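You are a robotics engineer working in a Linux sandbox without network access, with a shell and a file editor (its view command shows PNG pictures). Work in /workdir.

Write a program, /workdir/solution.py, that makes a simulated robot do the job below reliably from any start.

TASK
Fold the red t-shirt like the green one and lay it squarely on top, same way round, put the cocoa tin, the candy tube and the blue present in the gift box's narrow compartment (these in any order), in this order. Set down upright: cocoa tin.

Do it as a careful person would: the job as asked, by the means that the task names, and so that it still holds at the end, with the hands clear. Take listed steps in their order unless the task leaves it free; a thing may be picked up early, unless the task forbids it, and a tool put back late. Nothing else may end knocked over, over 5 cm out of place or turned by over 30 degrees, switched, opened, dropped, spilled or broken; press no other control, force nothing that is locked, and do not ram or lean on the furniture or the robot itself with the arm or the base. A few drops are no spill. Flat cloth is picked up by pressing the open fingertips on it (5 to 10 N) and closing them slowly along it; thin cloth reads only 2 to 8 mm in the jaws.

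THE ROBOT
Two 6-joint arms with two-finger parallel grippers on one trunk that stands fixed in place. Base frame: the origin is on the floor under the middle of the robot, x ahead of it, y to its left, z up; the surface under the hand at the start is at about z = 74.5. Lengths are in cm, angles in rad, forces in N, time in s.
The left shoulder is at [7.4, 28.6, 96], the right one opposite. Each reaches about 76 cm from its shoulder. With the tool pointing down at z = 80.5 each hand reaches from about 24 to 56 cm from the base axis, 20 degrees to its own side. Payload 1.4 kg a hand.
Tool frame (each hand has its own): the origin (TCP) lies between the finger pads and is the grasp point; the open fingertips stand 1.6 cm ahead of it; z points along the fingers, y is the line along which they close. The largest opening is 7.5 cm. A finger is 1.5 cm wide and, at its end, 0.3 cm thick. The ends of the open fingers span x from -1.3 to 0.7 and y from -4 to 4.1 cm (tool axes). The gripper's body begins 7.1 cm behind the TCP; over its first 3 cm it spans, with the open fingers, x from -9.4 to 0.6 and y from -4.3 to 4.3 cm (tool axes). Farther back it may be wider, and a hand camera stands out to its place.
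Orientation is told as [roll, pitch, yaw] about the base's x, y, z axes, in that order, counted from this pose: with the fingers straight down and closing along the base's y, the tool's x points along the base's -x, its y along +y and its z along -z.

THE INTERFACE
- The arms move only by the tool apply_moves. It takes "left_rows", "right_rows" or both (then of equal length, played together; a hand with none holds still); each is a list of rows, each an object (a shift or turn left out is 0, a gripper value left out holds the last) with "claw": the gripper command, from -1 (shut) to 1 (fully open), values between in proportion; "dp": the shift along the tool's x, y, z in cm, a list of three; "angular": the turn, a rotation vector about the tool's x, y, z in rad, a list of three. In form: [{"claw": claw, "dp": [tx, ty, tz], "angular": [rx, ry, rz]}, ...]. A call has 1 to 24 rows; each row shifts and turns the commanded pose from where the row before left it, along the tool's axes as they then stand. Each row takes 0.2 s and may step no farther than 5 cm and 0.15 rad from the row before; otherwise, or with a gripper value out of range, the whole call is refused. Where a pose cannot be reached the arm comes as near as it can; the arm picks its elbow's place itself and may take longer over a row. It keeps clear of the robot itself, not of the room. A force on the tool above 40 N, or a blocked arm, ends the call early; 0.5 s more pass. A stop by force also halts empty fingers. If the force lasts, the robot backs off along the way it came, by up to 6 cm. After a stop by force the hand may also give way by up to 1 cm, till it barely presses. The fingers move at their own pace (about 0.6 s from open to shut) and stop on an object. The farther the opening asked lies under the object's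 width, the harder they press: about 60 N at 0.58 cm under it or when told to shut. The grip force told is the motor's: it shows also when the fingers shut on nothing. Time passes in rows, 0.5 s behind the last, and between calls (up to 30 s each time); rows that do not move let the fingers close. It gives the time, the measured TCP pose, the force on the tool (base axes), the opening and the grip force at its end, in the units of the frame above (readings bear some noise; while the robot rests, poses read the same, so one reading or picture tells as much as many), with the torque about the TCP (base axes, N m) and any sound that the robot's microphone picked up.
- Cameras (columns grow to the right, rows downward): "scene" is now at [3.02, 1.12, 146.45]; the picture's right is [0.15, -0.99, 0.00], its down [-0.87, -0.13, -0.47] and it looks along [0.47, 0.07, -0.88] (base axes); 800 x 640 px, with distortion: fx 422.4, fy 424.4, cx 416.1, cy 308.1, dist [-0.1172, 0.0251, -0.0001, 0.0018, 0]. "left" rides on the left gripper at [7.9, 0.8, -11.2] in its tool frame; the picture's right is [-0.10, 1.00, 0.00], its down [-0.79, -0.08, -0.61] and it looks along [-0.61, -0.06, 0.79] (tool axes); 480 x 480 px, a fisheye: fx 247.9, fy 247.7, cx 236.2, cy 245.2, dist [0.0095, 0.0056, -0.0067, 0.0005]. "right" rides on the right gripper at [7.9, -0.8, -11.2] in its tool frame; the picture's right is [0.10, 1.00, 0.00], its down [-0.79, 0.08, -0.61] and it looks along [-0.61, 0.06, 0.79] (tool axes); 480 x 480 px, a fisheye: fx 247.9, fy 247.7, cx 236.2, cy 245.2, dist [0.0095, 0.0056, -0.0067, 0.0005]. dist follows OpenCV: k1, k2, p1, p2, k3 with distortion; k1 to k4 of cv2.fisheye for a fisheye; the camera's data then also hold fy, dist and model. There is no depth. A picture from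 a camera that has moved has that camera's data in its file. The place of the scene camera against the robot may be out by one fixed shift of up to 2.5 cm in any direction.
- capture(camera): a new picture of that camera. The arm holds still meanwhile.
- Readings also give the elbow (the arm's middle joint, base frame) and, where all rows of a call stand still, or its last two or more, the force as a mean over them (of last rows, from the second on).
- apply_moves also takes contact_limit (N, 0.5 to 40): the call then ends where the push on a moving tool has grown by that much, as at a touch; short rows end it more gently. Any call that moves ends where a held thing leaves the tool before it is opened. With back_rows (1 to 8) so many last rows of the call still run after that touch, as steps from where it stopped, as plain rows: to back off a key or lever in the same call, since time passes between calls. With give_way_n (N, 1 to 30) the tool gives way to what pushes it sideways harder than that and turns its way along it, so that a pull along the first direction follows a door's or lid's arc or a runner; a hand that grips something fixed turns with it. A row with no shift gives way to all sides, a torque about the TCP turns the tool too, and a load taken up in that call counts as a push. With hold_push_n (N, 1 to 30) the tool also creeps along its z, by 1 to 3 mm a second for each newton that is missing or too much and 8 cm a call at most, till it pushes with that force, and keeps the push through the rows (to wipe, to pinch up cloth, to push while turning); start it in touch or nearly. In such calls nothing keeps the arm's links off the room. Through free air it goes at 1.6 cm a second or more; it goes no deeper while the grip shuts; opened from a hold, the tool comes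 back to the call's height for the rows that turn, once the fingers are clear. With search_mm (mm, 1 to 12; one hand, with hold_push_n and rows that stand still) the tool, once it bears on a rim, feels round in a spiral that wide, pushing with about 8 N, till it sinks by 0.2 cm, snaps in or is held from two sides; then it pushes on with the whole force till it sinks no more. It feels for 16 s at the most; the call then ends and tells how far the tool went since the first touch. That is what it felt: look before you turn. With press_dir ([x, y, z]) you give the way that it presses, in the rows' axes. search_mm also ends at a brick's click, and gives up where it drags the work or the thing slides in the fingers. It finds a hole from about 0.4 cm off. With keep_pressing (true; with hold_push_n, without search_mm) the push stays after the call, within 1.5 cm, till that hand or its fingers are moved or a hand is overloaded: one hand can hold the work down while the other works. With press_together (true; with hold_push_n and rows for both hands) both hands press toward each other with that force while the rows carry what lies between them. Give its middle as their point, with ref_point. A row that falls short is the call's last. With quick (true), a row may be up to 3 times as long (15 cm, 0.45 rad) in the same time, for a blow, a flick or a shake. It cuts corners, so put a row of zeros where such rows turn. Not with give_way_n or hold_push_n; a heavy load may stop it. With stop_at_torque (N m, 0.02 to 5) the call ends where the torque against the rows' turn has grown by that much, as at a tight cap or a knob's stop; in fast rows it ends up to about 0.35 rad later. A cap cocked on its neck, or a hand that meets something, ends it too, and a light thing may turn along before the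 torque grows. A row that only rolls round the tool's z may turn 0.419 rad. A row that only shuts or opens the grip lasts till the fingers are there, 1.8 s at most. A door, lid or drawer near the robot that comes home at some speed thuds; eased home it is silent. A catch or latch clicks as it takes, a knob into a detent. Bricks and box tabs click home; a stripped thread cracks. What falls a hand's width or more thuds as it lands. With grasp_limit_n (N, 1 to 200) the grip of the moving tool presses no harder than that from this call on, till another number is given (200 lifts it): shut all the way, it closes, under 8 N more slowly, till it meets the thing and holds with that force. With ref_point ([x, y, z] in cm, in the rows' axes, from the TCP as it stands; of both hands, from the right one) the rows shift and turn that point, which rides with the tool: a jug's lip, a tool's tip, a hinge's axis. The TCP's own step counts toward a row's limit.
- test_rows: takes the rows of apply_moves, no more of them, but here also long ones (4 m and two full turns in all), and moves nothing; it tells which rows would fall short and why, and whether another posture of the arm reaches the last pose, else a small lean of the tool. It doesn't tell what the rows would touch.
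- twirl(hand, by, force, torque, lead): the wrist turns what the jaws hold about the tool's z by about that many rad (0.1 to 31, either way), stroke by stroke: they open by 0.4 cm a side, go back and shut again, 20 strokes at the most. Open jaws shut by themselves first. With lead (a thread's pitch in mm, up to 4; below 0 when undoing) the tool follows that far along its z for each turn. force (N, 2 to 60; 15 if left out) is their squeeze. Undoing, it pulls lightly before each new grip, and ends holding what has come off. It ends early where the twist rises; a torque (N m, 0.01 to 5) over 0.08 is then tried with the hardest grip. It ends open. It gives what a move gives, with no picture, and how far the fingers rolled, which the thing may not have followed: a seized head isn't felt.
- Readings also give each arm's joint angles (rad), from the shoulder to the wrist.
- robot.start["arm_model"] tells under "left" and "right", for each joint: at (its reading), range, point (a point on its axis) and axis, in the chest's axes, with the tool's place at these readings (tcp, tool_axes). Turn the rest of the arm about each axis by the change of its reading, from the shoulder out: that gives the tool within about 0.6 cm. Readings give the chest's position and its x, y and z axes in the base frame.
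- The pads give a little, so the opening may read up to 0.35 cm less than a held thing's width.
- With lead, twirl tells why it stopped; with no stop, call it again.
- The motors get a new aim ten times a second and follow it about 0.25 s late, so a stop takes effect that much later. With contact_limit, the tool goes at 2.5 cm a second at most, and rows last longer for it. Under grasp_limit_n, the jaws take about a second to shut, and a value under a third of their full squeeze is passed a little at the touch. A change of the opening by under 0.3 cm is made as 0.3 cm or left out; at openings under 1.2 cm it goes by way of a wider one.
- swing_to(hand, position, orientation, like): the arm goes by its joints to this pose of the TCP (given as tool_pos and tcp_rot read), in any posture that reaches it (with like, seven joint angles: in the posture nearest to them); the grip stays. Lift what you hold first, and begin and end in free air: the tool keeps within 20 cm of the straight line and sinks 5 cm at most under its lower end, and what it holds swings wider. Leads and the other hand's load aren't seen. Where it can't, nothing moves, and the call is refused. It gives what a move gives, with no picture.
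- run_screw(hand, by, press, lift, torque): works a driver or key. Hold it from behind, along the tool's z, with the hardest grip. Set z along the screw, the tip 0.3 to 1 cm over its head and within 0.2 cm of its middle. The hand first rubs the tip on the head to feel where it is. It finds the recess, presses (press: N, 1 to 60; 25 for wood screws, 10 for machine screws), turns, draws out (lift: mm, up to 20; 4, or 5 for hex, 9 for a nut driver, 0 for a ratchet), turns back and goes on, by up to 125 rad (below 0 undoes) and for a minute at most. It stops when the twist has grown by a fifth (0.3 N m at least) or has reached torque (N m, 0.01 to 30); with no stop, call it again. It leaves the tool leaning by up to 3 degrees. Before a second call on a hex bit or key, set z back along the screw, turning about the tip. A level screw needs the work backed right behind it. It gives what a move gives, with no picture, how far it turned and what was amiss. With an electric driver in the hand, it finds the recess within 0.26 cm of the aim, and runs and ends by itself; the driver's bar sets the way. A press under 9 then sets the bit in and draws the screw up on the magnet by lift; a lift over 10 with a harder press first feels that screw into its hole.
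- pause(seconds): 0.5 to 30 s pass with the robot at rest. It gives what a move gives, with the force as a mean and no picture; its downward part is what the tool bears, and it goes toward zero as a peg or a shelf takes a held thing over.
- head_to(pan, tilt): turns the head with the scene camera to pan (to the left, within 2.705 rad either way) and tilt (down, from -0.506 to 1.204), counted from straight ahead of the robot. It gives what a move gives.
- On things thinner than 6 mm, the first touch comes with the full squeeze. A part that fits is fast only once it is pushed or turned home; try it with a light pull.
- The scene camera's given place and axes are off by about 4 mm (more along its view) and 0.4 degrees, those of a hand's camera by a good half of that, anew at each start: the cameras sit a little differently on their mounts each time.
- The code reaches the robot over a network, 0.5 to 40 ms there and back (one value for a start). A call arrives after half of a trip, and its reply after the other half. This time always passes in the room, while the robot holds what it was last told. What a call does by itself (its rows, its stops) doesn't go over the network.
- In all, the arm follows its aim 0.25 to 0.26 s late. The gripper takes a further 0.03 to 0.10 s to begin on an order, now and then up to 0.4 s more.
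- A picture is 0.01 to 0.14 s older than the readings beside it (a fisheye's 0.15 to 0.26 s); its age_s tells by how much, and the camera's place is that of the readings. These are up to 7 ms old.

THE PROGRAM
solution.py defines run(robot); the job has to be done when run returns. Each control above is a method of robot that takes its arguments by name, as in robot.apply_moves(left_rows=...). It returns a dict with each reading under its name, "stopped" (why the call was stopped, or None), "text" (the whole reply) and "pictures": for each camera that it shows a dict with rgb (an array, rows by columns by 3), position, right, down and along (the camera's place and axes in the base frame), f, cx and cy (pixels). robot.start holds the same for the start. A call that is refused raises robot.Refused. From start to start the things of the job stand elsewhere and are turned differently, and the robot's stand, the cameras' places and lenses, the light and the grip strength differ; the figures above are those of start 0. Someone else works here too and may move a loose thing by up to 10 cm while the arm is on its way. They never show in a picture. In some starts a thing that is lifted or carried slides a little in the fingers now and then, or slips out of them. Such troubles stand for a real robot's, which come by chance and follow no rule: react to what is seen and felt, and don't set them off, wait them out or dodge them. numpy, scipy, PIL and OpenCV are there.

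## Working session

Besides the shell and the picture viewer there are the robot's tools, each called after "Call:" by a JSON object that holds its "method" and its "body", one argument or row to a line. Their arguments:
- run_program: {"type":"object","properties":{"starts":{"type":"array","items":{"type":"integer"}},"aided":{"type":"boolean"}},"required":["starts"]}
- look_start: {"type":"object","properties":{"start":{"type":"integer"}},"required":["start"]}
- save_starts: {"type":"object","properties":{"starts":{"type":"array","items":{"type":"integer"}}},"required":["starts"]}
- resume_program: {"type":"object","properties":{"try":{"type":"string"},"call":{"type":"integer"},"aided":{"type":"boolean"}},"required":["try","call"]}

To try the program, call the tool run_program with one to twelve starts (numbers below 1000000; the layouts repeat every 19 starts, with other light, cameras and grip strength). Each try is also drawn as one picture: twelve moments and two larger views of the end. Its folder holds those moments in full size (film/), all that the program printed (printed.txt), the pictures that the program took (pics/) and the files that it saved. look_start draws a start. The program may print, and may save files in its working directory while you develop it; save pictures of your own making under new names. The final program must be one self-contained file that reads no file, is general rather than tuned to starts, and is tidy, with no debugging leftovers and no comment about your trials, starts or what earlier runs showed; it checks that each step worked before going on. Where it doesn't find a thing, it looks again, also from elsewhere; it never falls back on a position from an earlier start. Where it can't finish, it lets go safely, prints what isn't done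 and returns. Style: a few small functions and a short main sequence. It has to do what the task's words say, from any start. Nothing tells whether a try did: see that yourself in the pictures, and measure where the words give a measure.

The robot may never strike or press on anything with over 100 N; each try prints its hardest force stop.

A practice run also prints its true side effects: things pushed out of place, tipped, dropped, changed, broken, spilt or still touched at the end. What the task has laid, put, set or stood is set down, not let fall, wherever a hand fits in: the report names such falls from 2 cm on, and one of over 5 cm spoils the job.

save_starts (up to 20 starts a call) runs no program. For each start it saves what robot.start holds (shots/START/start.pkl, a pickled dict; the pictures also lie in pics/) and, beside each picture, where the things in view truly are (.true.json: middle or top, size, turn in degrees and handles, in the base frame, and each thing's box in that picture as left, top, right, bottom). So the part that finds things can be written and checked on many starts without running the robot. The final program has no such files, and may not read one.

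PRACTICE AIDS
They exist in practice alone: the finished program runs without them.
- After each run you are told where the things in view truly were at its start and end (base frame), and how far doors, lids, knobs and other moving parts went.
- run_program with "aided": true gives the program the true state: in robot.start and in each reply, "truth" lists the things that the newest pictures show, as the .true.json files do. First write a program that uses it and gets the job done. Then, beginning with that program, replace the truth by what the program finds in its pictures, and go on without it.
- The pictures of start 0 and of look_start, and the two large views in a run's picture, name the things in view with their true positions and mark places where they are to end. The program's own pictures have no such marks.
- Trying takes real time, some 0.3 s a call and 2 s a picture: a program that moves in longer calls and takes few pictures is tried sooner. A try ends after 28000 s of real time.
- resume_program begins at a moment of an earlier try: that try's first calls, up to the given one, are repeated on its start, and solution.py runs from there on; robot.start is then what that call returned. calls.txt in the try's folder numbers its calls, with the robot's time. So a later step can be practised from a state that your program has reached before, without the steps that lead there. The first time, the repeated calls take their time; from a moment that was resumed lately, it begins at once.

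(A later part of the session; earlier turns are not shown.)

View /workdir/v/f.png

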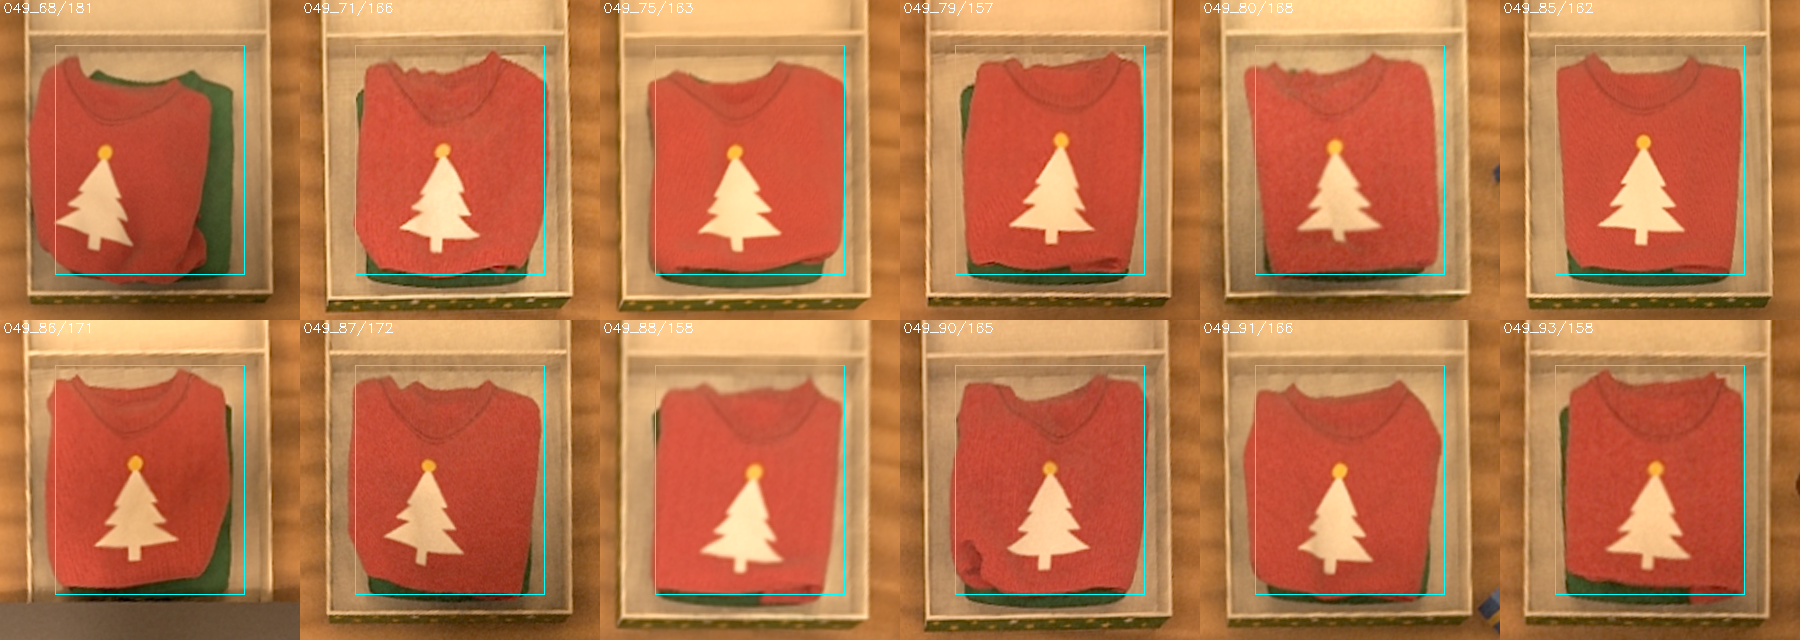

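```bash
cd /workdir; cat p3_cloth.py
```

```text
# ---------------------------------------------------------------- the shirt

SIDE_FOLD = 6.2
TWIST = rad(2.5)  # by so much the shirt ends to the right of the heading in which the hands lay it


def nip(rig, bites, inward, gap, z, lags):
    """Presses one finger on each bite {arm: xy} and one beside the cloth, draws that one in and lifts a little.

    The stroke is longer by the lags {arm: cm}. Gives how far friction held each hand back.
    """
    fitting = rig.orient({arm: (xyz(bite, z), arm.angles) for arm, bite in bites.items()}, TABLE + 1, (1.5, 1, 4))
    rig.travel({arm: (arm.p + xyz(bite - inward * gap / 2 - arm.at[:2], 0), fitting[arm][1]) for arm, bite in bites.items()},
               step=1.5, weights=(1.5, 1, 4), gap=gap)
    above = {arm: xyz(bite - inward * gap / 2, z + 1.6 + arm.drop(gap)) for arm, bite in bites.items()}
    rig.shift({arm: above[arm] - arm.at for arm in bites})
    rig.settle(above)
    stroke = xyz(inward * (gap / 2 - .2), 0)
    free = {arm: (arm.p + stroke + 2 * UP, arm.angles) for arm in bites}
    touch = {arm: arm.p + (z - arm.at[2]) * UP for arm in bites}
    press = {arm: pushing(arm.side, touch[arm], arm.R, -7 * UP) for arm in bites}
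    rig.travel({arm: (touch[arm] - .3 * UP, arm.angles) for arm in bites},
               {arm: (p, angles_of(R)) for arm, (p, R) in press.items()}, step=.7, floor=TABLE - 5, weights=(4, 4, 4))
    log(rig, 'down', bites); say('   off', [(arm.at[:2] - above[arm][:2]).round(1) for arm in bites])
    ends = rig.orient({arm: (arm.p + stroke + xyz(lags[arm] * inward, 0), arm.angles) for arm in bites}, TABLE - 5, (4, 4, 4))
    rig.move({arm: [(p, tool(angles), 0.)] for arm, (p, angles) in ends.items()}, rows=int(gap / .8))
    rig.jaws(bites, 0.)
    log(rig, 'shut', bites); say('   off', [(arm.at[:2] - bite).round(1) for arm, bite in bites.items()])
    lags = {arm: np.clip(lags[arm] + (bite - arm.at[:2]) @ inward - .8, 0, 3) for arm, bite in bites.items()}
    rig.travel(free, step=1.5, floor=TABLE - 5, weights=(3, 3, 3))
    say('   widths', [arm.width for arm in bites])
    return lags


def pinch(rig, bites, inward, gap, z=CLOTH, thinnest=.1):
    """Takes the cloth at the bites {arm: xy}. A hand that gets too little of it tries again, deeper."""
    lags = dict.fromkeys(bites, 0.)
    for deeper in (0, .5, 1):
        lags = nip(rig, {arm: bite + deeper * inward for arm, bite in bites.items()}, inward, gap, z, lags)
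        bites = {arm: bite for arm, bite in bites.items() if arm.width < thinnest}
        if not bites:
            return
        say('RETRY pinch')
    raise Trouble('the fingers missed the cloth')


def check_hold(*arms):
    if min(arm.width for arm in arms) < .06:
        raise Trouble('the cloth slipped out of the fingers')


def make_room(rig, eyes):
    """Slides the shirt away from the robot until the hands have room at its hem. Gives its frame and the box's."""
    L = rig.L
    for slides_left in (2, 1, 0):
        shirt, (box, _) = eyes.look(lambda view: (place(view.outline(largest(view.red), CLOTH, view.wood), SHIRT), find_pile(view)))
        short = 26 - shirt.world(SHIRT)[:, 0].min()
        say('short', round(short, 1))
        if short < 2 or not slides_left:
            return shirt, box
        angles = [shirt.yaw, rad(20), 0]
        rig.travel({L: (shirt(33, 0, 88), angles)}, {L: (shirt(33, 0, TABLE + 3), angles)}, gap=5.)
        p, axes = pushing(L.side, L.p + (CLOTH - L.at[2]) * UP, L.R, -4 * UP)
        rig.travel({L: (p, angles_of(axes))}, {L: (p + xyz((short + 1) * shirt.u, 0), angles_of(axes))},
                   step=.8, floor=TABLE - 5, weights=(4, 4, 4))
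        log(rig, 'slid', [L])
        rig.shift({L: xyz(L.at - L.p, 7)})


def half_fold(rig, eyes):
    """Lays the hem on the shoulders, drawing the shirt near on the way. Gives the frame of its upper half."""
    L, R = rig.arms
    shirt, box = make_room(rig, eyes)
    across = {L: 14.8, R: -14.8}

    def hands(frame, u, height, roll=0.):
        return {arm: (frame(u, v, TABLE + height), [frame.yaw + np.pi / 2, 0, rad(roll)]) for arm, v in across.items()}

    rig.travel({L: hands(shirt, 2, 14)[L], R: ((27, -12, 97), rad([40, 20, 0]))}, gap=3.2)
    rig.travel(hands(shirt, 1.5, 12), hands(shirt, .1, 4.5, -3), weights=(1, .5, 2))
    pinch(rig, {arm: shirt(1.7, v) + eyes.offset(arm, shirt.world(SHIRT), CLOTH, 2) for arm, v in across.items()}, shirt.u, 3.2)
    half = np.linalg.norm(L.at - R.at) / 2 + .3
    across.update({L: half, R: -half})
    near = max(29, shirt.world(SHIRT)[:, 0].min() - 1)
    clear = max(box(u, 12.5)[1] for u in (-12, 0)) + 28.5
    upper = Frame((near - 21.3, np.clip(shirt(28, 0)[1], clear, max(clear, 25))), 0.)
    say('aim', fr(upper))
    rig.travel(hands(shirt, 2, 6), hands(upper, 17, 14), hands(upper, 15.8, 25), hands(upper, 22, 21), hands(upper, 32, 14), step=2.5)
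    check_hold(L, R)
    left, right = (upper(34, v) + eyes.offset(arm, upper.world(SHIRT), CLOTH, 3) for arm, v in across.items())
    yaw = heading(left - right) - np.pi / 2
    upper = Frame((left + right) / 2 - 34 * unit(yaw), yaw)
    say('upper', fr(upper))
    wiped = rig.orient(hands(upper, 41, 1, 15), RIM + 1, (2, 1, 1))
    end = {arm: (upper(37.4, v, TABLE + 1.6), wiped[arm][1]) for arm, v in across.items()}
    rig.travel(hands(upper, 34.4, 12, 5), hands(upper, 36.7, 6.5, 10), end, step=1.5, floor=RIM, weights=(2, 1, 1))
    rig.settle({arm: p for arm, (p, _) in end.items()})
    log(rig, 'there')
    check_hold(L, R)
    rig.jaws(across, 2.)
    rig.shift({arm: xyz(1.2 * upper.u, TABLE + .5 + arm.drop(2.) - arm.at[2]) for arm in across}, step=.8)
    rig.shift({arm: xyz(2.3 * upper.u, 0) for arm in across}, step=1.)
    log(rig, 'wiped')
    return upper


def find_upper(view, guess, z):
    """The frame of the shirt's upper half, by the sleeves that lie flat, and the outline of all of it at the level z."""
    cloth = opened(view.red)
    points = view.outline(cloth, CLOTH, view.wood)
    upper = guess
    for reach, least in ((5, 0), (1.5, .7)):
        local = upper.local(points)
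        upper = place(points[(np.abs(local[:, 1]) > 18.5) & (np.abs(outside(local, SHIRT)) < reach)], SHIRT, upper, least)
    return upper, view.outline(largest(view.red), z)


def fold_line(upper, outline):
    """The v of the folded side as a function of u."""
    u, v = upper.local(outline).T
    side = (np.abs(v + 9) < 6) & (np.abs(u - 31.5) < 7.5)
    if side.sum() < 20:
        raise Trouble('the side of the shirt is not folded')
    return np.poly1d(np.polyfit(u[side], v[side], 1))


def fold_left(eyes, upper):
    """How much farther in the side fold has to come, as the scene camera shows it past the hand."""
    view = eyes.view('scene')
    try:
        seen = find_upper(view, upper, CLOTH)[0]
        return -fold_line(seen, view.outline(opened(view.red), TABLE + 1.5, view.wood))(31) - SIDE_FOLD
    except Trouble:
        say('RETRY no look at the fold')
        return 2.


def side_fold(rig, eyes, upper):
    """Draws the shirt toward the box by its right cuff and folds that side in. Gives the upper half's new frame."""
    L = rig.L
    (upper, outline), (box, _) = eyes.look(lambda view: (find_upper(view, upper, CLOTH), find_pile(view)))
    tell(rig, upper)
    cuff = Frame(upper(30.5, -23.85), upper.yaw - rad(30))

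    def hand(u, v, height, yaw, roll):
        return {L: (upper(u, v, TABLE + height), [upper.yaw + rad(yaw), 0, rad(roll)])}

    rig.travel({L: (cuff(0, .3, 88), [cuff.yaw, 0, 0])}, {L: (cuff(0, .3, TABLE + 4.5), [cuff.yaw, 0, rad(3)])}, gap=3.2, weights=(1, .5, 2))
    offset = eyes.offset(L, thinned(outline), CLOTH, 2)
    pinch(rig, {L: cuff(0, 1.9) + offset}, cuff.v, 3.2)
    room = outside(box.local([upper(u, -8) for u in (22, 44)]), BOX).min()
    drag = np.clip(min(room - 9.5, upper(24, -8)[1] - 8), 0, 12)
    say('drag', round(drag, 1))
    upper = upper.shifted(offset)
    start = hand(32, -21.3, 6, -15, 10)
    upper = upper.shifted(-drag * upper.v)
    rig.travel(start, hand(32, -21.3, 6, -15, 10), step=1.5)
    rig.travel(hand(31, -16, 10.5, 0, 5), hand(31, -9, 12.5, 0, 0), hand(30.8, -.5, 9.5, 5, -5), hand(30.8, 5, 3.5, 10, -10), step=2)
    more = np.clip(2 * fold_left(eyes, upper.shifted(-offset)) + 1.4, 0, 10)
    say('more', round(more, 1)); log(rig, 'half', [L])
    end = hand(30.8, upper.local(L.at)[1] + more, 2.5, 15, -40)
    rig.travel(hand(30.8, 5 + more / 2, 4.5, 12, -25), end, step=1.5)
    rig.settle({L: end[L][0]})
    log(rig, 'there', [L])
    check_hold(L)
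    rig.jaws([L], 2.5)
    rig.shift({L: xyz(upper.v * 3.5, -.3)})
    return upper.shifted(-offset)


class Fold:
    """The shirt's folded side: where along it each hand takes it, and the poses of the hands that hold it."""

    def __init__(self, rig, upper, outline, pile):
        u, v = upper.local(outline).T
        near = np.median(u[(u < u.min() + 2.5) & (np.abs(v) < 6)])
        self.upper, self.outline, self.pile, self.line = upper, outline, pile, fold_line(upper, outline)
        self.along, self.middle = {rig.L: 37., rig.R: near + 2.1}, (near + 42.4) / 2
        self.lean = {rig.L: rad([-3, 0, -35]), rig.R: rad([10, 23, 5])}
        self.aim, self.errors, self.tilt = Frame(pile(.2, 0), pile.yaw + TWIST), {}, 0.
        say('near %.1f edge v %.1f..%.1f' % (near, self.line(near), self.line(42)))

    def pose(self, arm, v, z, angles):
        """The hand by so much to the left of its place on the fold."""
        return self.upper(self.along[arm], self.line(self.along[arm]) + v, z), angles + [self.upper.yaw, 0, 0]

    def lifted(self, v, z):
        return {arm: self.pose(arm, v, z, angles) for arm, angles in self.lean.items()}

    def over(self, v, height, slope=0., skew=0.):
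        """The hands over the pile, where the cloth runs up to them leaning left by the slope."""
        hands = {}
        for (arm, u), sign in zip(self.along.items(), (1, -1)):
            extra = -self.line(u) - SIDE_FOLD + sign * self.tilt
            up, left = unit(rad(slope)) * [extra, (extra + sign) / 2]
            p = self.aim(u - self.middle + .1 * sign, v + left + skew * sign, PILE_TOP + height + up)
            hands[arm] = p - self.errors[arm], self.lean[arm] + [self.aim.yaw, 0, -rad(slope) / 3 * (sign < 0)]
        return hands


def approach(rig, eyes, fold, arm, look, angles, v):
    """Takes the hand's error over the pile, then brings the hand over the folded side."""
    pile = fold.pile
    spot, look = (max(fold.along[arm] - fold.middle, 29 - pile.o[0], -6), 4), look + [pile.yaw, 0, 0]
    rig.travel({arm: (pile(*spot, 92), look)}, {arm: (pile(*spot, 85), look)}, gap=5.8)
    fold.errors[arm] = eyes.error(arm, pile)
    rig.travel({arm: fold.pose(arm, -3 * (arm is rig.R), 86, angles)}, {arm: fold.pose(arm, v, TABLE + 6, angles)}, weights=(1.2, .7, 4))


def take_fold(rig, eyes, fold):
    """Pinches the folded side at the shoulder with the left hand and at the near end with the right."""
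    L, R = rig.arms
    upper = fold.upper
    approach(rig, eyes, fold, L, rad([-3, 0, -25]), rad([0, 0, 6]), .5)
    bite = fold.pose(L, 3.4, TABLE, np.zeros(3))[0][:2] + eyes.offset(L, thinned(fold.outline), TABLE + 1.5, 2)
    pinch(rig, {L: bite}, upper.v, 5.8, TABLE + .5, .37)
    rig.travel({L: (xyz(L.p[:2] - 1.5 * upper.v, TABLE + 2.5), rad([-3, 0, -52]) + [upper.yaw, 0, 0])})
    approach(rig, eyes, fold, R, rad([10, 12, 0]), rad([10, 22, 5]), 2.)
    u, v = eyes.corner(R, upper)
    pinch(rig, {R: upper(u + 2.3, .7 * v + .3 * fold.line(u) + 3.3)}, upper.v, 5.6, TABLE + .5, .35)


def land_sleeve(rig, eyes, fold, box):
    """Lays the hanging sleeve on the pile from left to right. If it lands askew, lifts it and lays it anew."""
    over = fold.over
    rig.travel(fold.lifted(3, 90), fold.lifted(-3, 105), over(7, 31.5), step=2.5, weights=(1, 1, .5))
    for tries_left in (2, 1, 0):
        rig.read(rig.robot.pause(seconds=1))
        check_hold(*rig.arms)
        log(rig, 'hang')
        rig.travel(over(6, 29, 0, .6), over(-1.2, 22, 0, 1.1), over(-5.9, 17, 0, 1.1), step=1.5, floor=RIM, weights=(1, 1, .5))
        off = eyes.near_end(rig.R, fold.errors[rig.R], box, fold.aim) + 11.2
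        say('off', round(off, 1), 'tilt', round(fold.tilt, 1)); tell(rig, None, 'MID')
        if abs(off) < 1.3 - .2 * tries_left or not tries_left:
            return
        fold.tilt = np.clip(fold.tilt - .4 * off, -1.4, 1.8)
        rig.travel(over(-1.2, 22.5), over(6, 29), over(7, 31.5), step=2, floor=RIM, weights=(1, 1, .5))


def lay(rig, eyes, upper):
    """Lays the shirt on the pile, its open side first and its front over that. Gives the pile for the right hand."""
    say('expect', fr(upper))
    (upper, outline), (box, pile) = eyes.look(lambda view: (find_upper(view, upper, TABLE + 1.5), find_pile(view)))
    tell(rig, upper)
    fold = Fold(rig, upper, outline, pile)
    take_fold(rig, eyes, fold)
    land_sleeve(rig, eyes, fold, box)
    over, end = fold.over, fold.over(4.7, 3, 90)
    rig.travel(over(-5.8, 13.1, 10, 1.1), over(-4.6, 10.9, 20, .6), over(-1.1, 8, 45), over(2.6, 5.2, 70), end, step=1.5, floor=RIM)
    rig.settle({arm: p + xyz(pile.u * ((arm.at - p)[:2] @ pile.u), 0) for arm, (p, _) in end.items()})
    rig.read(rig.robot.pause(seconds=1))
    log(rig, 'laid'); tell(rig, None, 'LAID')
    rig.shift({arm: (arm.at[2] + 1 - arm.p[2]) * UP for arm in rig.arms}, step=.6, gap=3.6)
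    log(rig, 'open'); tell(rig, None, 'OPEN')
    rig.shift({arm: xyz(2.8 * pile.v, .8) for arm in rig.arms})
    log(rig, 'off'); tell(rig, None, 'OFF')
    rig.shift({arm: xyz(1.5 * pile.v, 6) for arm in rig.arms})
    eyes.shift[:2] -= fold.errors[rig.R][:2]
    return pile.shifted(-fold.errors[rig.R][:2])


def pat(rig, pile):
    """Tips the left fold outward, then presses both side folds flat."""
    R = rig.R
    angles = [pile.yaw, rad(20), 0]
    rig.park(rig.L)
    tell(rig, None, 'GONE')
    presses = (6.5, -5.2), (0, -5.2), (-7, -5.4), (-7.5, 0), (-7.5, 3.5), (-3, 5.7), (-7.5, 5.8)
    for u, start, v in [(u, .5, 5.8) for u in (-6.5, 0, 6.5)] + [(u, v, v) for u, v in presses]:
        rig.travel({R: (pile(u, start, PILE_TOP + 8), angles)}, gap=2.)
        p, axes = pushing(R.side, pile(u, v, PILE_TOP + 1), R.R, -5 * UP)
        rig.travel({R: (pile(u, start, PILE_TOP + 4), R.angles)}, {R: (pile(u, v, PILE_TOP + 3.2), R.angles)},
                   {R: (p, angles_of(axes))}, step=1., floor=TABLE - 5, weights=(4, 4, 4))
        log(rig, 'pat', [R])
        rig.travel({R: (pile(u, v, PILE_TOP + 2), angles)}, {R: (pile(u, v, PILE_TOP + 8), angles)}, step=3, floor=TABLE - 5)
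        tell(rig, None, 'PAT')


def check_shirt(view, pile):
    """Tells how far (cm) the red shirt's edges lie from the green one's at the most."""
    u, v = pile.local(view.outline(largest(view.red), PILE_TOP + 1.5)).T
    if len(u) < 40:
        raise Trouble('the red shirt is not to be seen')
    edges = np.r_[np.percentile(u, [3, 97]), np.percentile(v, [3, 97])]
    say('edges', edges.round(1))
    return np.abs(edges - [-11.2, 10.4, -9.2, 9.4]).max()
```

```bash
cd /workdir; d=$(ls -d runs/049_start68*); ls $d; cut -c1-220 $d/log.txt | head -120
```

```text
calls.txt
film
film.png
log.txt
pics
printed.txt
solution.py
true (24.8 35.8 -5°) (43.2 -11.0 -7°) (38.3 -10.5 -7°)
place (39.2 -10.2 -6°) 1.0
box [ 44.01 -10.65  -0.11] 0.79
place (25.6 36.7 -5°) 0.88
survey -42.25 [ 0.   0.  -1.2]
place (25.0 36.2 -5°) 1.0
place (38.6 -10.1 -6°) 1.0
box [ 43.36 -10.43  -0.11] 0.76
short 2.3
slid    t=14 l [60.7 33.9 74.8] d[-1.  -0.6 -2.8] a[-4. 20.  0.] F[-7.  0.  6.] w 4.99
place (27.9 35.8 -4°) 1.0
place (38.6 -10.1 -6°) 1.0
box [ 43.32 -10.44  -0.12] 0.8
short -0.8
fix left [0.2 1.  0. ] [ 0.  0. -3.] 1.0 393
fix right [ 1.2 -3.4 -0.2] [-1.  1. -2.] 1.0 242
down    t=33 l [28.8 49.7 74.7] d[-0.6 -0.8 -1.5] a[86.  1. -3.] F[-1.  2.  9.] w 3.18 | r [25.8 25.3 75.9] d[-1.4 -3.4 -5.9] a[87. 26. -4.] F[ 0. -2. 11.] w 3.25
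   off [array([0. , 0.2]), array([-0.1,  0.8])]
shut    t=36 l [29.7 49.6 74.8] d[-0.1 -0.7 -1.6] a[86.  1. -2.] F[-5. -0. 12.] w 0.26 | r [26.8 25.3 76. ] d[-1.  -3.5 -5.9] a[86. 26. -4.] F[-3. -6. 10.] w 0.22
   off [array([-0.7,  0.1]), array([-0.7,  0.9])]
   widths [0.24, 0.22]
aim (7.7 31.9 0°)
fix left [-0.9  1.2 -0.1] [ -1.  -2. -11.] 0.87 325
fix right [-3.2 -4.1 -0.9] [ 1.  1. -3.] 0.93 371
upper (10.0 29.2 7°)
there   t=50 l [45.6 46.  75.8] d[-0.4 -0.4 -1.1] a[97.  1.  9.] F[0. 1. 1.] w 0.24 | r [49.5 22.5 77.8] d[-1.5 -1.9 -4.6] a[ 94.  39. -41.] F[1. 1. 5.] w 0.21
LAPSE [('right', "row 1 (row 1: the arm can't take that pose from this posture; short by 0.0 cm and 0.105 rad)")]
wiped   t=56 l [48.8 46.5 75.4] d[-0.1 -0.5 -1.1] a[97.  1.  8.] F[-6. -3.  2.] w 2.03 | r [53.1 24.5 78.6] d[-1.6 -3.6 -8. ] a[ 85.  52. -49.] F[-4. -4.  7.] w 1.98
reset   t=62 l [22.4 50.4 97.7] d[-0.4 -0.4  0.3] a[50.  0.  1.] F[2. 2. 1.] w 2.03 | r [ 29.7 -30.7 111.1] d[-0.7 -0.3 -0.1] a[ 2. 34.  1.] F[-1. -1. -3.] w 2.02
place (13.8 29.4 8°) 1.0
place (13.8 29.5 8°) 1.0
place (38.6 -10.1 -6°) 1.0
box [ 43.36 -10.49  -0.12] 0.78
TRUE  corners [[34.5, 24.0], [24.5, 19.3], [24.5, -20.6], [34.3, -25.3]] own [[35.8, -16.5], [35.8, 14.0], [34.5, 24.0], [34.3, -25.3]] neck [42.8 -0.4] top 77.2
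fix left [ 0.8  0.3 -0.1] [-1. -1. -3.] 1.0 211
down    t=73 l [46.8  9.8 74.6] d[-0.7  0.3 -2.4] a[-22.   1.   2.] F[-1.  0.  8.] w 3.23
   off [array([ 0.2, -0.2])]
shut    t=75 l [47.1 10.5 74.6] d[-0.5  0.9 -2.4] a[-22.   1.   3.] F[-2. -1.  8.] w 0.21
   off [array([-0.1, -1.1])]
   widths [0.21]
drag 12.0
place (14.5 18.2 9°) 1.0
place (14.7 18.1 9°) 1.0
more 4.7
half    t=85 l [44.6 26.5 78. ] d[-0.1  0.   0. ] a[18.  0. -9.] F[ 2. -1. -0.] w 0.21
there   t=88 l [43.8 31.2 77. ] d[-0.3 -0.6 -0.6] a[ 22.   1. -39.] F[0. 1. 2.] w 0.22
expect (15.5 17.6 8°)
place (14.5 18.3 9°) 1.0
place (14.6 18.2 9°) 1.0
place (38.6 -10.1 -6°) 1.0
box [ 43.34 -10.45  -0.12] 0.81
TRUE  corners [[34.2, 24.5], [24.3, 19.7], [21.6, -5.5], [44.1, -5.3]] own [[39.9, -4.5], [35.9, 14.2], [34.2, 24.5], [32.4, 9.7]] neck [42.6 -0.8] top 79.7
near 21.1 edge v -6.2..-5.8
fix left [0.7 0.3 0. ] [ 0. -4. -1.] 0.99 251
fix left [0.6 0.  0.2] [ 2. -1. -3.] 1.0 323
down    t=109 l [51.6 18.7 75.1] d[-1.2  0.5 -3.3] a[9. 6. 6.] F[-2.  0.  8.] w 5.82
   off [array([0.3, 0.1])]
shut    t=112 l [51.5 20.3 75.3] d[-1.5  1.6 -3.5] a[9. 6. 4.] F[ 4. -3. 14.] w 0.96
   off [array([ 0.6, -1.2])]
   widths [0.91]
fix right [ 0.2 -1.7 -0.2] [-3.  1. -0.] 1.0 339
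corner 22.0 1.5
down    t=131 r [38.9 22.5 76.9] d[-2.6 -3.9 -6.8] a[22. 43.  8.] F[-2. -5. 11.] w 5.50
   off [array([0.3, 0.8])]
shut    t=134 r [38.6 24.4 77.1] d[-2.6 -3.3 -7. ] a[22. 43.  6.] F[-3. -7. 10.] w 0.19
   off [array([ 0.3, -0. ])]
   widths [0.19]
RETRY pinch
down    t=144 r [39.  23.3 76.8] d[-2.  -4.3 -7.5] a[24. 43. 11.] F[-5. -7. 13.] w 5.63
   off [array([0.5, 1.1])]
shut    t=146 r [39.2 25.6 77. ] d[-2.5 -4.1 -7.7] a[25. 43. 10.] F[-3. -5. 12.] w 0.59
   off [array([1. , 0.7])]
   widths [0.58]
hang    t=156 l [ 43.1  -3.5 108. ] d[ 0.8 -0.3  0.1] a[  1.   2. -50.] F[-4.  1. -3.] w 0.88 | r [ 3.100e+01 -1.000e-01  1.084e+02] d[-0.6 -0.7  0.3] a[11. 29.  3.] F[3. 3. 3.] w 0.58
fix right [-1.7  0.1  0.1] [ 0. -2.  1.] 0.78 214
off -3.1 tilt 0.0
TRUE MID g(38.3 -10.5 -7°) corners [[9.6, -2.6], [-11.8, -2.8], [-12.5, -8.7], [11.0, -5.3]] own [[7.3, -5.3], [4.6, 0.6], [-2.7, 3.6], [0.5, -2.2]] neck [ 8.8 -5.4] top 96.3
hang    t=165 l [ 43.5  -4.2 107.5] d[0.4 0.4 1.9] a[ -1.   2. -53.] F[-1. -1. -1.] w 0.88 | r [ 30.9  -1.2 107.2] d[-0.6  0.4  0.2] a[ 7. 25.  6.] F[-1. -3. -3.] w 0.56
fix right [-0.7  0.6 -0.6] [-2.  1. -0.] 0.82 215
off 0.7 tilt 1.3
TRUE MID g(38.3 -10.5 -7°) corners [[9.6, -2.6], [-10.7, -3.7], [-11.2, -7.9], [10.6, -6.2]] own [[7.4, -5.2], [6.3, -0.4], [0.6, 3.7], [1.9, -2.7]] neck [ 9.3 -5.6] top 96.5
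laid    t=179 l [43.7 -5.1 80. ] d[ 0.5  0.5 -1.4] a[ -9.  -7. -41.] F[-3. -1.  1.] w 0.88 | r [30.7 -4.2 80.2] d[-0.4 -0.3 -0.5] a[ 13.  24. -21.] F[-2. -3.  0.] w 0.56
TRUE LAID g(38.3 -10.5 -7°) corners [[-8.5, 6.4], [-10.2, -5.0], [8.3, -7.1], [10.1, 6.0]] own [[7.3, 4.0], [6.9, -0.7], [0.3, 3.8], [2.3, -2.0]] neck [8.6 0.6] top 82.5
open    t=180 l [43.9 -5.  80. ] d[0.2 0.4 1. ] a[-11.  -5. -41.] F[ 5. -4. -0.] w 3.58 | r [30.2 -4.9 80.7] d[0.2 0.4 0.6] a[ 14.  21. -22.] F[-1. -2. -2.] w 3.55
TRUE OPEN g(38.3 -10.5 -7°) corners [[-8.7, 6.7], [-11.6, -3.2], [8.3, -7.6], [9.6, 6.8]] own [[7.6, 4.0], [6.9, -0.7], [0.3, 3.8], [2.3, -2.1]] neck [8.8 0.4] top 82.8
off     t=182 l [44.4 -1.9 80.3] d[0.  0.  1.5] a[ -8.  -7. -41.] F[ 6. -2. -1.] w 3.58 | r [30.9 -1.7 82.4] d[-0.2 -0.  -0.4] a[ 15.  23. -21.] F[-1. -4.  0.] w 3.55
TRUE OFF g(38.3 -10.5 -7°) corners [[-7.9, 7.5], [-10.2, -5.0], [8.3, -7.0], [9.3, 9.4]] own [[7.8, 5.3], [6.9, -0.6], [0.3, 3.8], [2.4, -2.0]] neck [8.7 1. ] top 82.7
TRUE GONE g(38.3 -10.5 -7°) corners [[-7.9, 7.5], [-10.2, -5.0], [8.3, -7.1], [9.3, 9.4]] own [[7.8, 5.2], [6.9, -0.6], [0.3, 3.8], [2.4, -2.0]] neck [8.7 1. ] top 82.7
pat     t=192 r [31.9 -2.6 78.4] d[-0.4 -0.1 -1.6] a[-6. 18. -1.] F[-3. -3.  9.] w 1.94
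TRUE PAT g(38.3 -10.5 -7°) corners [[-10.0, 8.9], [-9.9, -5.2], [6.7, -6.3], [10.2, 9.2]] own [[7.9, 6.1], [6.2, -0.1], [0.3, 4.0], [1.7, -0.8]] neck [7.8 2.2] top 81.7
pat     t=198 r [38.4 -3.1 78.4] d[-0.6 -0.3 -1.9] a[-6. 19. -1.] F[-1. -2.  7.] w 1.95
TRUE PAT g(38.3 -10.5 -7°) corners [[-10.0, 9.1], [-9.9, -5.2], [6.8, -5.8], [10.1, 9.5]] own [[7.9, 6.6], [6.2, -0.1], [0.4, 4.1], [1.7, -0.7]] neck [7.7 2.7] top 81.7
pat     t=203 r [44.9 -3.7 78.5] d[-0.8 -0.3 -2.3] a[-6. 19. -0.] F[-1. -1.  7.] w 1.95
TRUE PAT g(38.3 -10.5 -7°) corners [[-9.9, 9.5], [-10.0, -5.1], [7.0, -5.2], [10.0, 10.1]] own [[7.8, 7.1], [6.3, -0.0], [0.4, 4.1], [1.9, -0.4]] neck [8.4 3.3] top 81.7
pat     t=208 r [ 43.7 -14.5  78.2] d[-0.9 -0.2 -1.7] a[-7. 19. -1.] F[-0.  0.  6.] w 1.95
TRUE PAT g(38.3 -10.5 -7°) corners [[-9.9, 9.4], [-9.9, -5.0], [6.2, -6.0], [10.0, 10.1]] own [[7.9, 7.0], [6.3, -0.0], [0.4, 4.1], [1.9, -0.6]] neck [8.6 3.2] top 81.7
pat     t=213 r [ 37.2 -13.6  78.3] d[-0.8 -0.5 -1.5] a[-5. 19.  0.] F[-0.  0.  7.] w 1.95
TRUE PAT g(38.3 -10.5 -7°) corners [[-10.0, 9.2], [-10.2, -4.6], [6.7, -5.7], [10.1, 10.0]] own [[7.8, 6.8], [6.3, -0.0], [0.5, 4.1], [1.9, -0.7]] neck [8.5 3. ] top 81.7
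pat     t=218 r [ 29.8 -13.7  77.8] d[-0.1  0.1 -0.7] a[-6. 15. -1.] F[-3. -2.  6.] w 1.95
TRUE PAT g(38.3 -10.5 -7°) corners [[-10.0, 9.3], [-10.0, -5.5], [6.7, -5.7], [10.1, 9.9]] own [[7.8, 6.8], [6.3, -0.0], [0.4, 4.1], [1.8, -0.7]] neck [8.4 2.9] top 81.4
pat     t=222 r [30.5 -8.  78.1] d[-0.6 -0.3 -1.1] a[-6. 16. -1.] F[-1. -1.  7.] w 1.95
TRUE PAT g(38.3 -10.5 -7°) corners [[-10.1, 9.3], [-9.9, -5.8], [6.5, -5.9], [9.4, 10.4]] own [[7.7, 6.7], [6.0, -0.2], [0.4, 4.1], [1.5, -0.7]] neck [8.3 2.8] top 80.8
pat     t=226 r [30.6 -4.7 78. ] d[-0.3 -0.2 -1.1] a[-6. 15. -1.] F[-2. -3.  5.] w 1.95
TRUE PAT g(38.3 -10.5 -7°) corners [[-10.3, 9.3], [-9.9, -5.7], [6.5, -5.9], [9.4, 10.6]] own [[7.6, 6.7], [6.0, -0.2], [0.3, 4.1], [1.5, -0.7]] neck [8.3 2.8] top 80.6
pat     t=231 r [35.6 -2.3 78.5] d[-0.7 -1.  -1.9] a[-6. 19.  0.] F[ 0. -0.  7.] w 1.95
TRUE PAT g(38.3 -10.5 -7°) corners [[-10.3, 9.4], [-9.9, -5.7], [6.5, -5.9], [9.4, 10.7]] own [[7.6, 6.7], [6.0, -0.1], [0.4, 4.1], [1.5, -0.7]] neck [8.2 2.9] top 80.6
pat     t=236 r [30.9 -2.3 78.2] d[-0.4 -0.4 -1.4] a[-6. 16. -1.] F[-2. -3.  7.] w 1.95
TRUE PAT g(38.3 -10.5 -7°) corners [[-10.6, 9.3], [-9.9, -5.6], [6.4, -5.8], [9.4, 10.7]] own [[7.6, 6.8], [6.0, -0.1], [0.3, 4.2], [1.5, -0.6]] neck [8.3 2.9] top 80.6
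edges [-12.2   9.9  -5.9  12.1]
box [43.05 -8.69 -0.12] 0.87
TRUE END g(38.3 -10.5 -7°) corners [[-10.6, 9.3], [-9.9, -5.6], [6.4, -5.8], [9.4, 10.7]] own [[7.6, 6.8], [6.0, -0.1], [0.3, 4.2], [1.5, -0.6]] neck [8.3 2.9] top 80.6
```

```bash
cd /workdir; cat pats.py; python pats.py 049; python pats.py 048; python pats.py 047
```

```text
import sys,glob,re,json,numpy as np
for d in sorted([d for a in sys.argv[1:] for d in glob.glob(f'runs/{a}_*')],key=lambda d:int(d.split('start')[1])):
    L=open(d+'/log.txt').read().splitlines(); s=''
    for l in L:
        if l.startswith(('TRUE LAID','TRUE PAT')):
            n=np.array(re.search(r'neck \[(.*?)\]',l)[1].split(),float); s+=' %4.1f/%s'%(n[1],l.split()[-1][1:])
        if l.startswith('TRUE END'):
            c=np.array(json.loads(re.search(r'corners (\[\[.*?\]\])',l)[1])); c=c[np.argsort((np.arctan2(c[:,1],c[:,0])-np.pi/2)%(2*np.pi))]
            s+=' | '+' '.join('%5.1f,%5.1f'%tuple(p) for p in c)
    print(d[5:8],d[14:],s)
049 68   0.6/2.5  2.2/1.7  2.7/1.7  3.3/1.7  3.2/1.7  3.0/1.7  2.9/1.4  2.8/0.8  2.8/0.6  2.9/0.6  2.9/0.6 | -10.6,  9.3  -9.9, -5.6   6.4, -5.8   9.4, 10.7
049 71  -0.5/3.1  0.8/1.2  0.8/1.2  0.8/1.2  0.9/1.2  0.9/1.2  0.9/0.7  0.9/0.6  0.9/0.4  0.9/0.5  0.9/0.4 | -11.0,  7.3 -10.9, -6.5  10.0, -8.3   9.4,  8.5
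049 75   0.3/3.3  1.8/1.0  1.8/1.1  1.9/1.1  2.1/1.1  2.0/1.1  1.9/1.0  1.9/0.9  1.9/0.7  2.0/0.7  2.0/0.5 | -11.4,  8.2  -8.8, -8.6   8.0, -9.4   8.2, 10.0
049 79  -1.8/2.4 -1.0/0.8 -0.9/0.7 -0.9/0.7 -1.0/0.7 -1.1/0.7 -1.1/0.7 -1.1/0.6 -1.1/0.6 -1.1/0.6 -1.1/0.6 | -10.2,  7.5 -10.9, -7.2   9.7, -8.9   9.7,  7.4
049 80   1.1/2.9  1.8/0.8  2.3/0.8  2.3/0.8  2.2/0.8  2.1/0.8  2.1/0.8  2.1/0.5  2.1/0.4  2.2/0.4  2.3/0.3 | -11.8,  6.9 -10.3, -8.6   9.7, -7.7   8.8, 10.5
049 85  -0.5/2.2  0.9/1.0  1.1/0.8  1.0/0.5  0.9/0.4  0.8/0.3  0.8/0.3  0.8/0.3  0.8/0.3  0.9/0.2  0.9/0.2 | -11.0,  6.7 -10.9, -8.0   9.4, -9.0   9.4,  9.2
049 86   0.3/3.1  1.6/1.3  2.0/1.3  2.0/1.3  2.0/1.3  1.8/1.3  1.8/0.7  1.9/0.4  1.9/0.5  2.0/0.5  2.0/0.5 | -10.5,  8.9  -9.6, -4.7   9.7, -7.5   9.8,  9.6
049 87  -0.3/2.3  1.0/1.4  1.2/1.4  1.9/1.3  1.7/1.3  1.5/1.3  1.4/1.2  1.4/1.1  1.4/1.0  1.4/1.0  1.5/0.5 | -10.0,  8.3 -11.8, -6.8   8.2, -8.3   9.6,  9.8
049 88  -1.6/2.5 -0.9/0.6 -0.7/0.4 -0.7/0.4 -0.8/0.4 -0.9/0.5 -0.9/0.2 -0.9/0.1 -0.9/0.2 -0.8/0.2 -0.8/0.2 | -10.7,  9.3 -11.5, -6.9   8.0, -9.4   9.1,  8.2
049 90  -0.3/2.5  0.3/0.9  0.5/0.9  0.4/0.9  0.4/0.9  0.3/1.0  0.3/0.6  0.3/0.6  0.3/0.5  0.3/0.5  0.3/0.5 |  -9.3,  9.0 -11.1, -7.5   8.6,-10.0   9.1,  8.6
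049 91  -1.6/2.1 -0.2/1.4  0.3/1.2  0.6/1.1  0.4/1.1  0.3/1.2  0.3/1.2  0.3/1.1  0.3/0.8  0.4/0.8  0.4/0.4 |  -9.5,  9.2 -11.7, -6.5   7.9, -7.4   9.2,  9.4
049 93  -0.8/3.3 -0.7/0.7 -0.6/0.8 -0.6/0.4 -0.8/0.4 -0.8/0.4 -0.8/0.4 -0.8/0.3 -0.8/0.2 -0.8/0.3 -0.8/0.0 |  -9.9,  7.3 -11.2, -9.5  11.0, -7.6   9.2,  8.0
048 68   0.9/4.8  2.0/1.7  2.1/1.6  2.0/1.6  1.8/1.6  1.6/1.6  1.6/1.6  1.6/1.5  1.6/0.8  1.6/0.8  1.6/0.7 | -12.3,  6.1  -8.6, -9.2   9.1, -6.4   6.5, 11.3
048 69  -1.2/3.0 -0.4/0.8 -0.3/0.6 -0.4/0.4 -0.4/0.4 -0.4/0.4 -0.4/0.5 -0.5/0.5 -0.4/0.4 -0.3/0.3 -0.3/0.3 | -10.6,  8.3 -10.2, -8.0  10.8, -8.0   9.2,  7.6
048 71  -1.9/2.8 -1.2/0.8 -0.7/0.4 -0.8/0.4 -0.7/0.4 -0.9/0.4 -0.9/0.4 -0.9/0.5 -0.9/0.5 -0.8/0.4 -0.8/0.4 | -11.0,  8.8 -10.4, -7.4   9.3, -8.9   8.3,  8.9
048 76  -0.7/3.1  0.4/0.9  0.6/0.5  0.6/0.5  0.5/0.5  0.5/0.4  0.4/0.4  0.4/0.4  0.4/0.4  0.6/0.4  0.6/0.4 | -10.3,  9.0 -10.9, -6.6   9.7, -8.3  10.2,  8.5
048 79  -1.3/3.1 -0.9/0.9 -0.8/0.9 -0.8/0.9 -0.9/0.8 -1.2/0.5 -1.2/0.5 -1.3/0.5 -1.3/0.5 -1.2/0.5 -1.2/0.5 | -10.5,  7.7 -11.4, -7.4   9.0, -8.8   9.6,  6.8
048 80   0.2/3.1  0.2/4.5  0.7/1.1  0.7/1.1  0.7/1.1  0.6/1.1  0.6/1.1  0.6/1.0  0.6/0.5  0.7/0.5  0.7/0.2 | -11.2,  8.6 -11.4, -6.4   8.8, -8.1   9.6,  9.3
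048 85  -0.0/2.7  1.2/0.9  1.3/0.9  1.4/0.9  1.3/0.9  1.2/0.9  1.2/0.5  1.2/0.5  1.2/0.6  1.1/0.5  1.1/0.5 | -11.2,  5.6 -10.5, -7.1   9.2, -8.5   9.5,  8.0
048 87  -0.0/2.3  0.1/1.1  1.2/1.0  1.8/1.1  1.6/1.0  1.5/1.1  1.3/1.1  1.3/0.9  1.4/0.8  1.5/0.8  1.5/0.7 | -11.0,  8.1 -12.0, -7.2   7.6, -8.5   7.3, 11.0
048 88  -0.2/3.7 -0.2/2.3 -0.2/2.1 -0.2/2.0 -0.1/2.0 -0.2/2.0 -0.2/1.9 -0.2/1.7 -0.2/1.1 -0.2/0.9 -0.1/0.5 | -11.1,  8.7 -11.1, -7.8   8.4, -9.1   8.3,  8.8
048 90  -1.2/3.7 -0.8/5.4 -0.3/4.5 -0.5/4.5 -2.8/4.7 -2.8/4.9 -2.2/5.3 -2.0/5.1 -1.9/5.0 -1.9/4.3 -1.5/4.7 | -10.6,  7.3 -11.5, -5.6   9.4, -9.0   6.9,  7.8
048 92   0.6/3.6  1.1/0.8  1.1/0.8  1.1/0.8  0.9/0.8  0.8/0.8  0.8/0.8  0.8/0.8  0.8/0.5  0.8/0.5  0.8/0.3 | -10.0,  8.2  -9.4, -8.9  10.3, -8.9  10.1,  8.4
048 93  -1.5/2.9 -0.2/0.6 -0.2/0.6 -0.1/0.5 -0.3/0.5 -0.4/0.5 -0.4/0.4 -0.4/0.4 -0.4/0.4 -0.4/0.4 -0.4/0.4 |  -8.9,  8.1 -11.2, -6.8   9.1, -8.0   8.6,  9.5
047 76  -1.2/2.5 -0.5/1.2 -0.1/0.9 -0.1/0.9 -0.2/0.9 -0.3/0.9 -0.3/0.9 -0.3/0.9 -0.3/0.9 -0.2/0.9 -0.2/0.9 | -11.2,  7.5 -11.3, -7.8   8.4, -8.7   8.6,  7.6
047 79  -0.5/2.7  0.5/0.8  0.6/0.8  0.5/0.8  0.4/0.8  0.1/0.7 -0.0/0.5 -0.0/0.5 -0.0/0.4  0.2/0.3  0.2/0.3 | -10.4,  8.3 -10.1, -8.1   9.7, -7.8  10.1,  7.9
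047 80   0.5/1.9  2.1/1.0  2.4/1.0  2.2/1.0  2.1/1.0  2.0/1.0  1.9/0.5  1.9/0.4  1.9/0.4  2.1/0.4  2.1/0.4 | -11.2,  7.3 -11.3, -5.1   8.9, -7.5  10.2, 10.8
047 82  -1.4/3.3 -0.4/1.0 -0.3/1.0 -0.4/1.0 -0.5/1.0 -0.6/0.7 -0.7/0.5 -0.7/0.5 -0.6/0.2 -0.6/0.2 -0.6/0.2 | -10.1,  9.1 -10.8, -8.2   8.2, -9.4   8.8,  7.9
047 83  -0.8/2.5 -0.0/0.4  0.1/0.4  0.1/0.4  0.1/0.4  0.1/0.4 -0.0/0.1 -0.0/0.1  0.1/0.1  0.1/0.1  0.2/0.1 | -11.4,  8.1 -10.3, -8.1   9.6, -7.9   8.6,  9.2
047 85  -0.1/2.4  0.2/1.2  0.4/1.2  0.3/1.2  0.2/1.2  0.2/1.2  0.2/0.7  0.2/0.7  0.2/0.7  0.2/0.7  0.2/0.7 | -10.8,  6.4 -10.5, -8.4   9.9, -8.4   8.4,  8.6
047 87   0.5/1.8  1.6/0.7  1.8/0.6  1.8/0.6  1.6/0.6  1.5/0.6  1.5/0.6  1.5/0.4  1.5/0.2  1.6/0.2  1.6/0.2 | -10.6,  7.7 -11.8, -7.5   6.3, -8.5   8.9, 10.1
047 88   0.3/2.3  1.0/4.7  1.2/2.9  1.3/2.8  1.2/2.8  1.1/2.7  1.1/2.7  1.1/2.3  1.1/1.3  1.1/1.3  1.2/0.7 |  -8.1,  9.1 -12.9, -3.4   8.0, -7.5  11.0,  9.8
047 90  -1.3/2.5  0.6/1.4  1.2/1.4  1.0/1.3  1.0/1.3  0.9/1.4  0.9/1.4  0.9/1.3  0.9/1.2  1.2/1.2  1.2/0.8 |  -8.8,  9.8 -13.9, -5.7   6.8, -7.7   9.9,  8.1
047 91   0.1/2.3  1.0/0.9  1.4/0.9  1.5/1.3  1.1/0.8  1.0/0.6  0.9/0.6  0.9/0.5  0.9/0.5  1.1/0.6  1.2/0.6 | -11.0,  7.3 -11.4, -7.8   9.0, -6.7   8.4,  8.9
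047 92   0.4/3.1  1.0/1.1  1.2/1.0  1.1/1.0  0.9/0.9  0.9/0.9  0.9/0.7  0.9/0.7  0.9/0.7  1.0/0.7  1.0/0.7 |  -9.3,  8.4  -9.8, -7.7   8.9, -9.8  10.2,  8.6
047 93  -1.9/3.8 -1.5/1.9 -1.3/1.8 -1.4/1.8 -1.3/1.8 -1.4/1.8 -1.4/1.8 -1.4/1.6 -1.4/1.5 -1.4/1.5 -1.3/0.8 |  -8.9,  9.3 -11.6, -7.4   8.3, -9.1  10.4,  5.1
```

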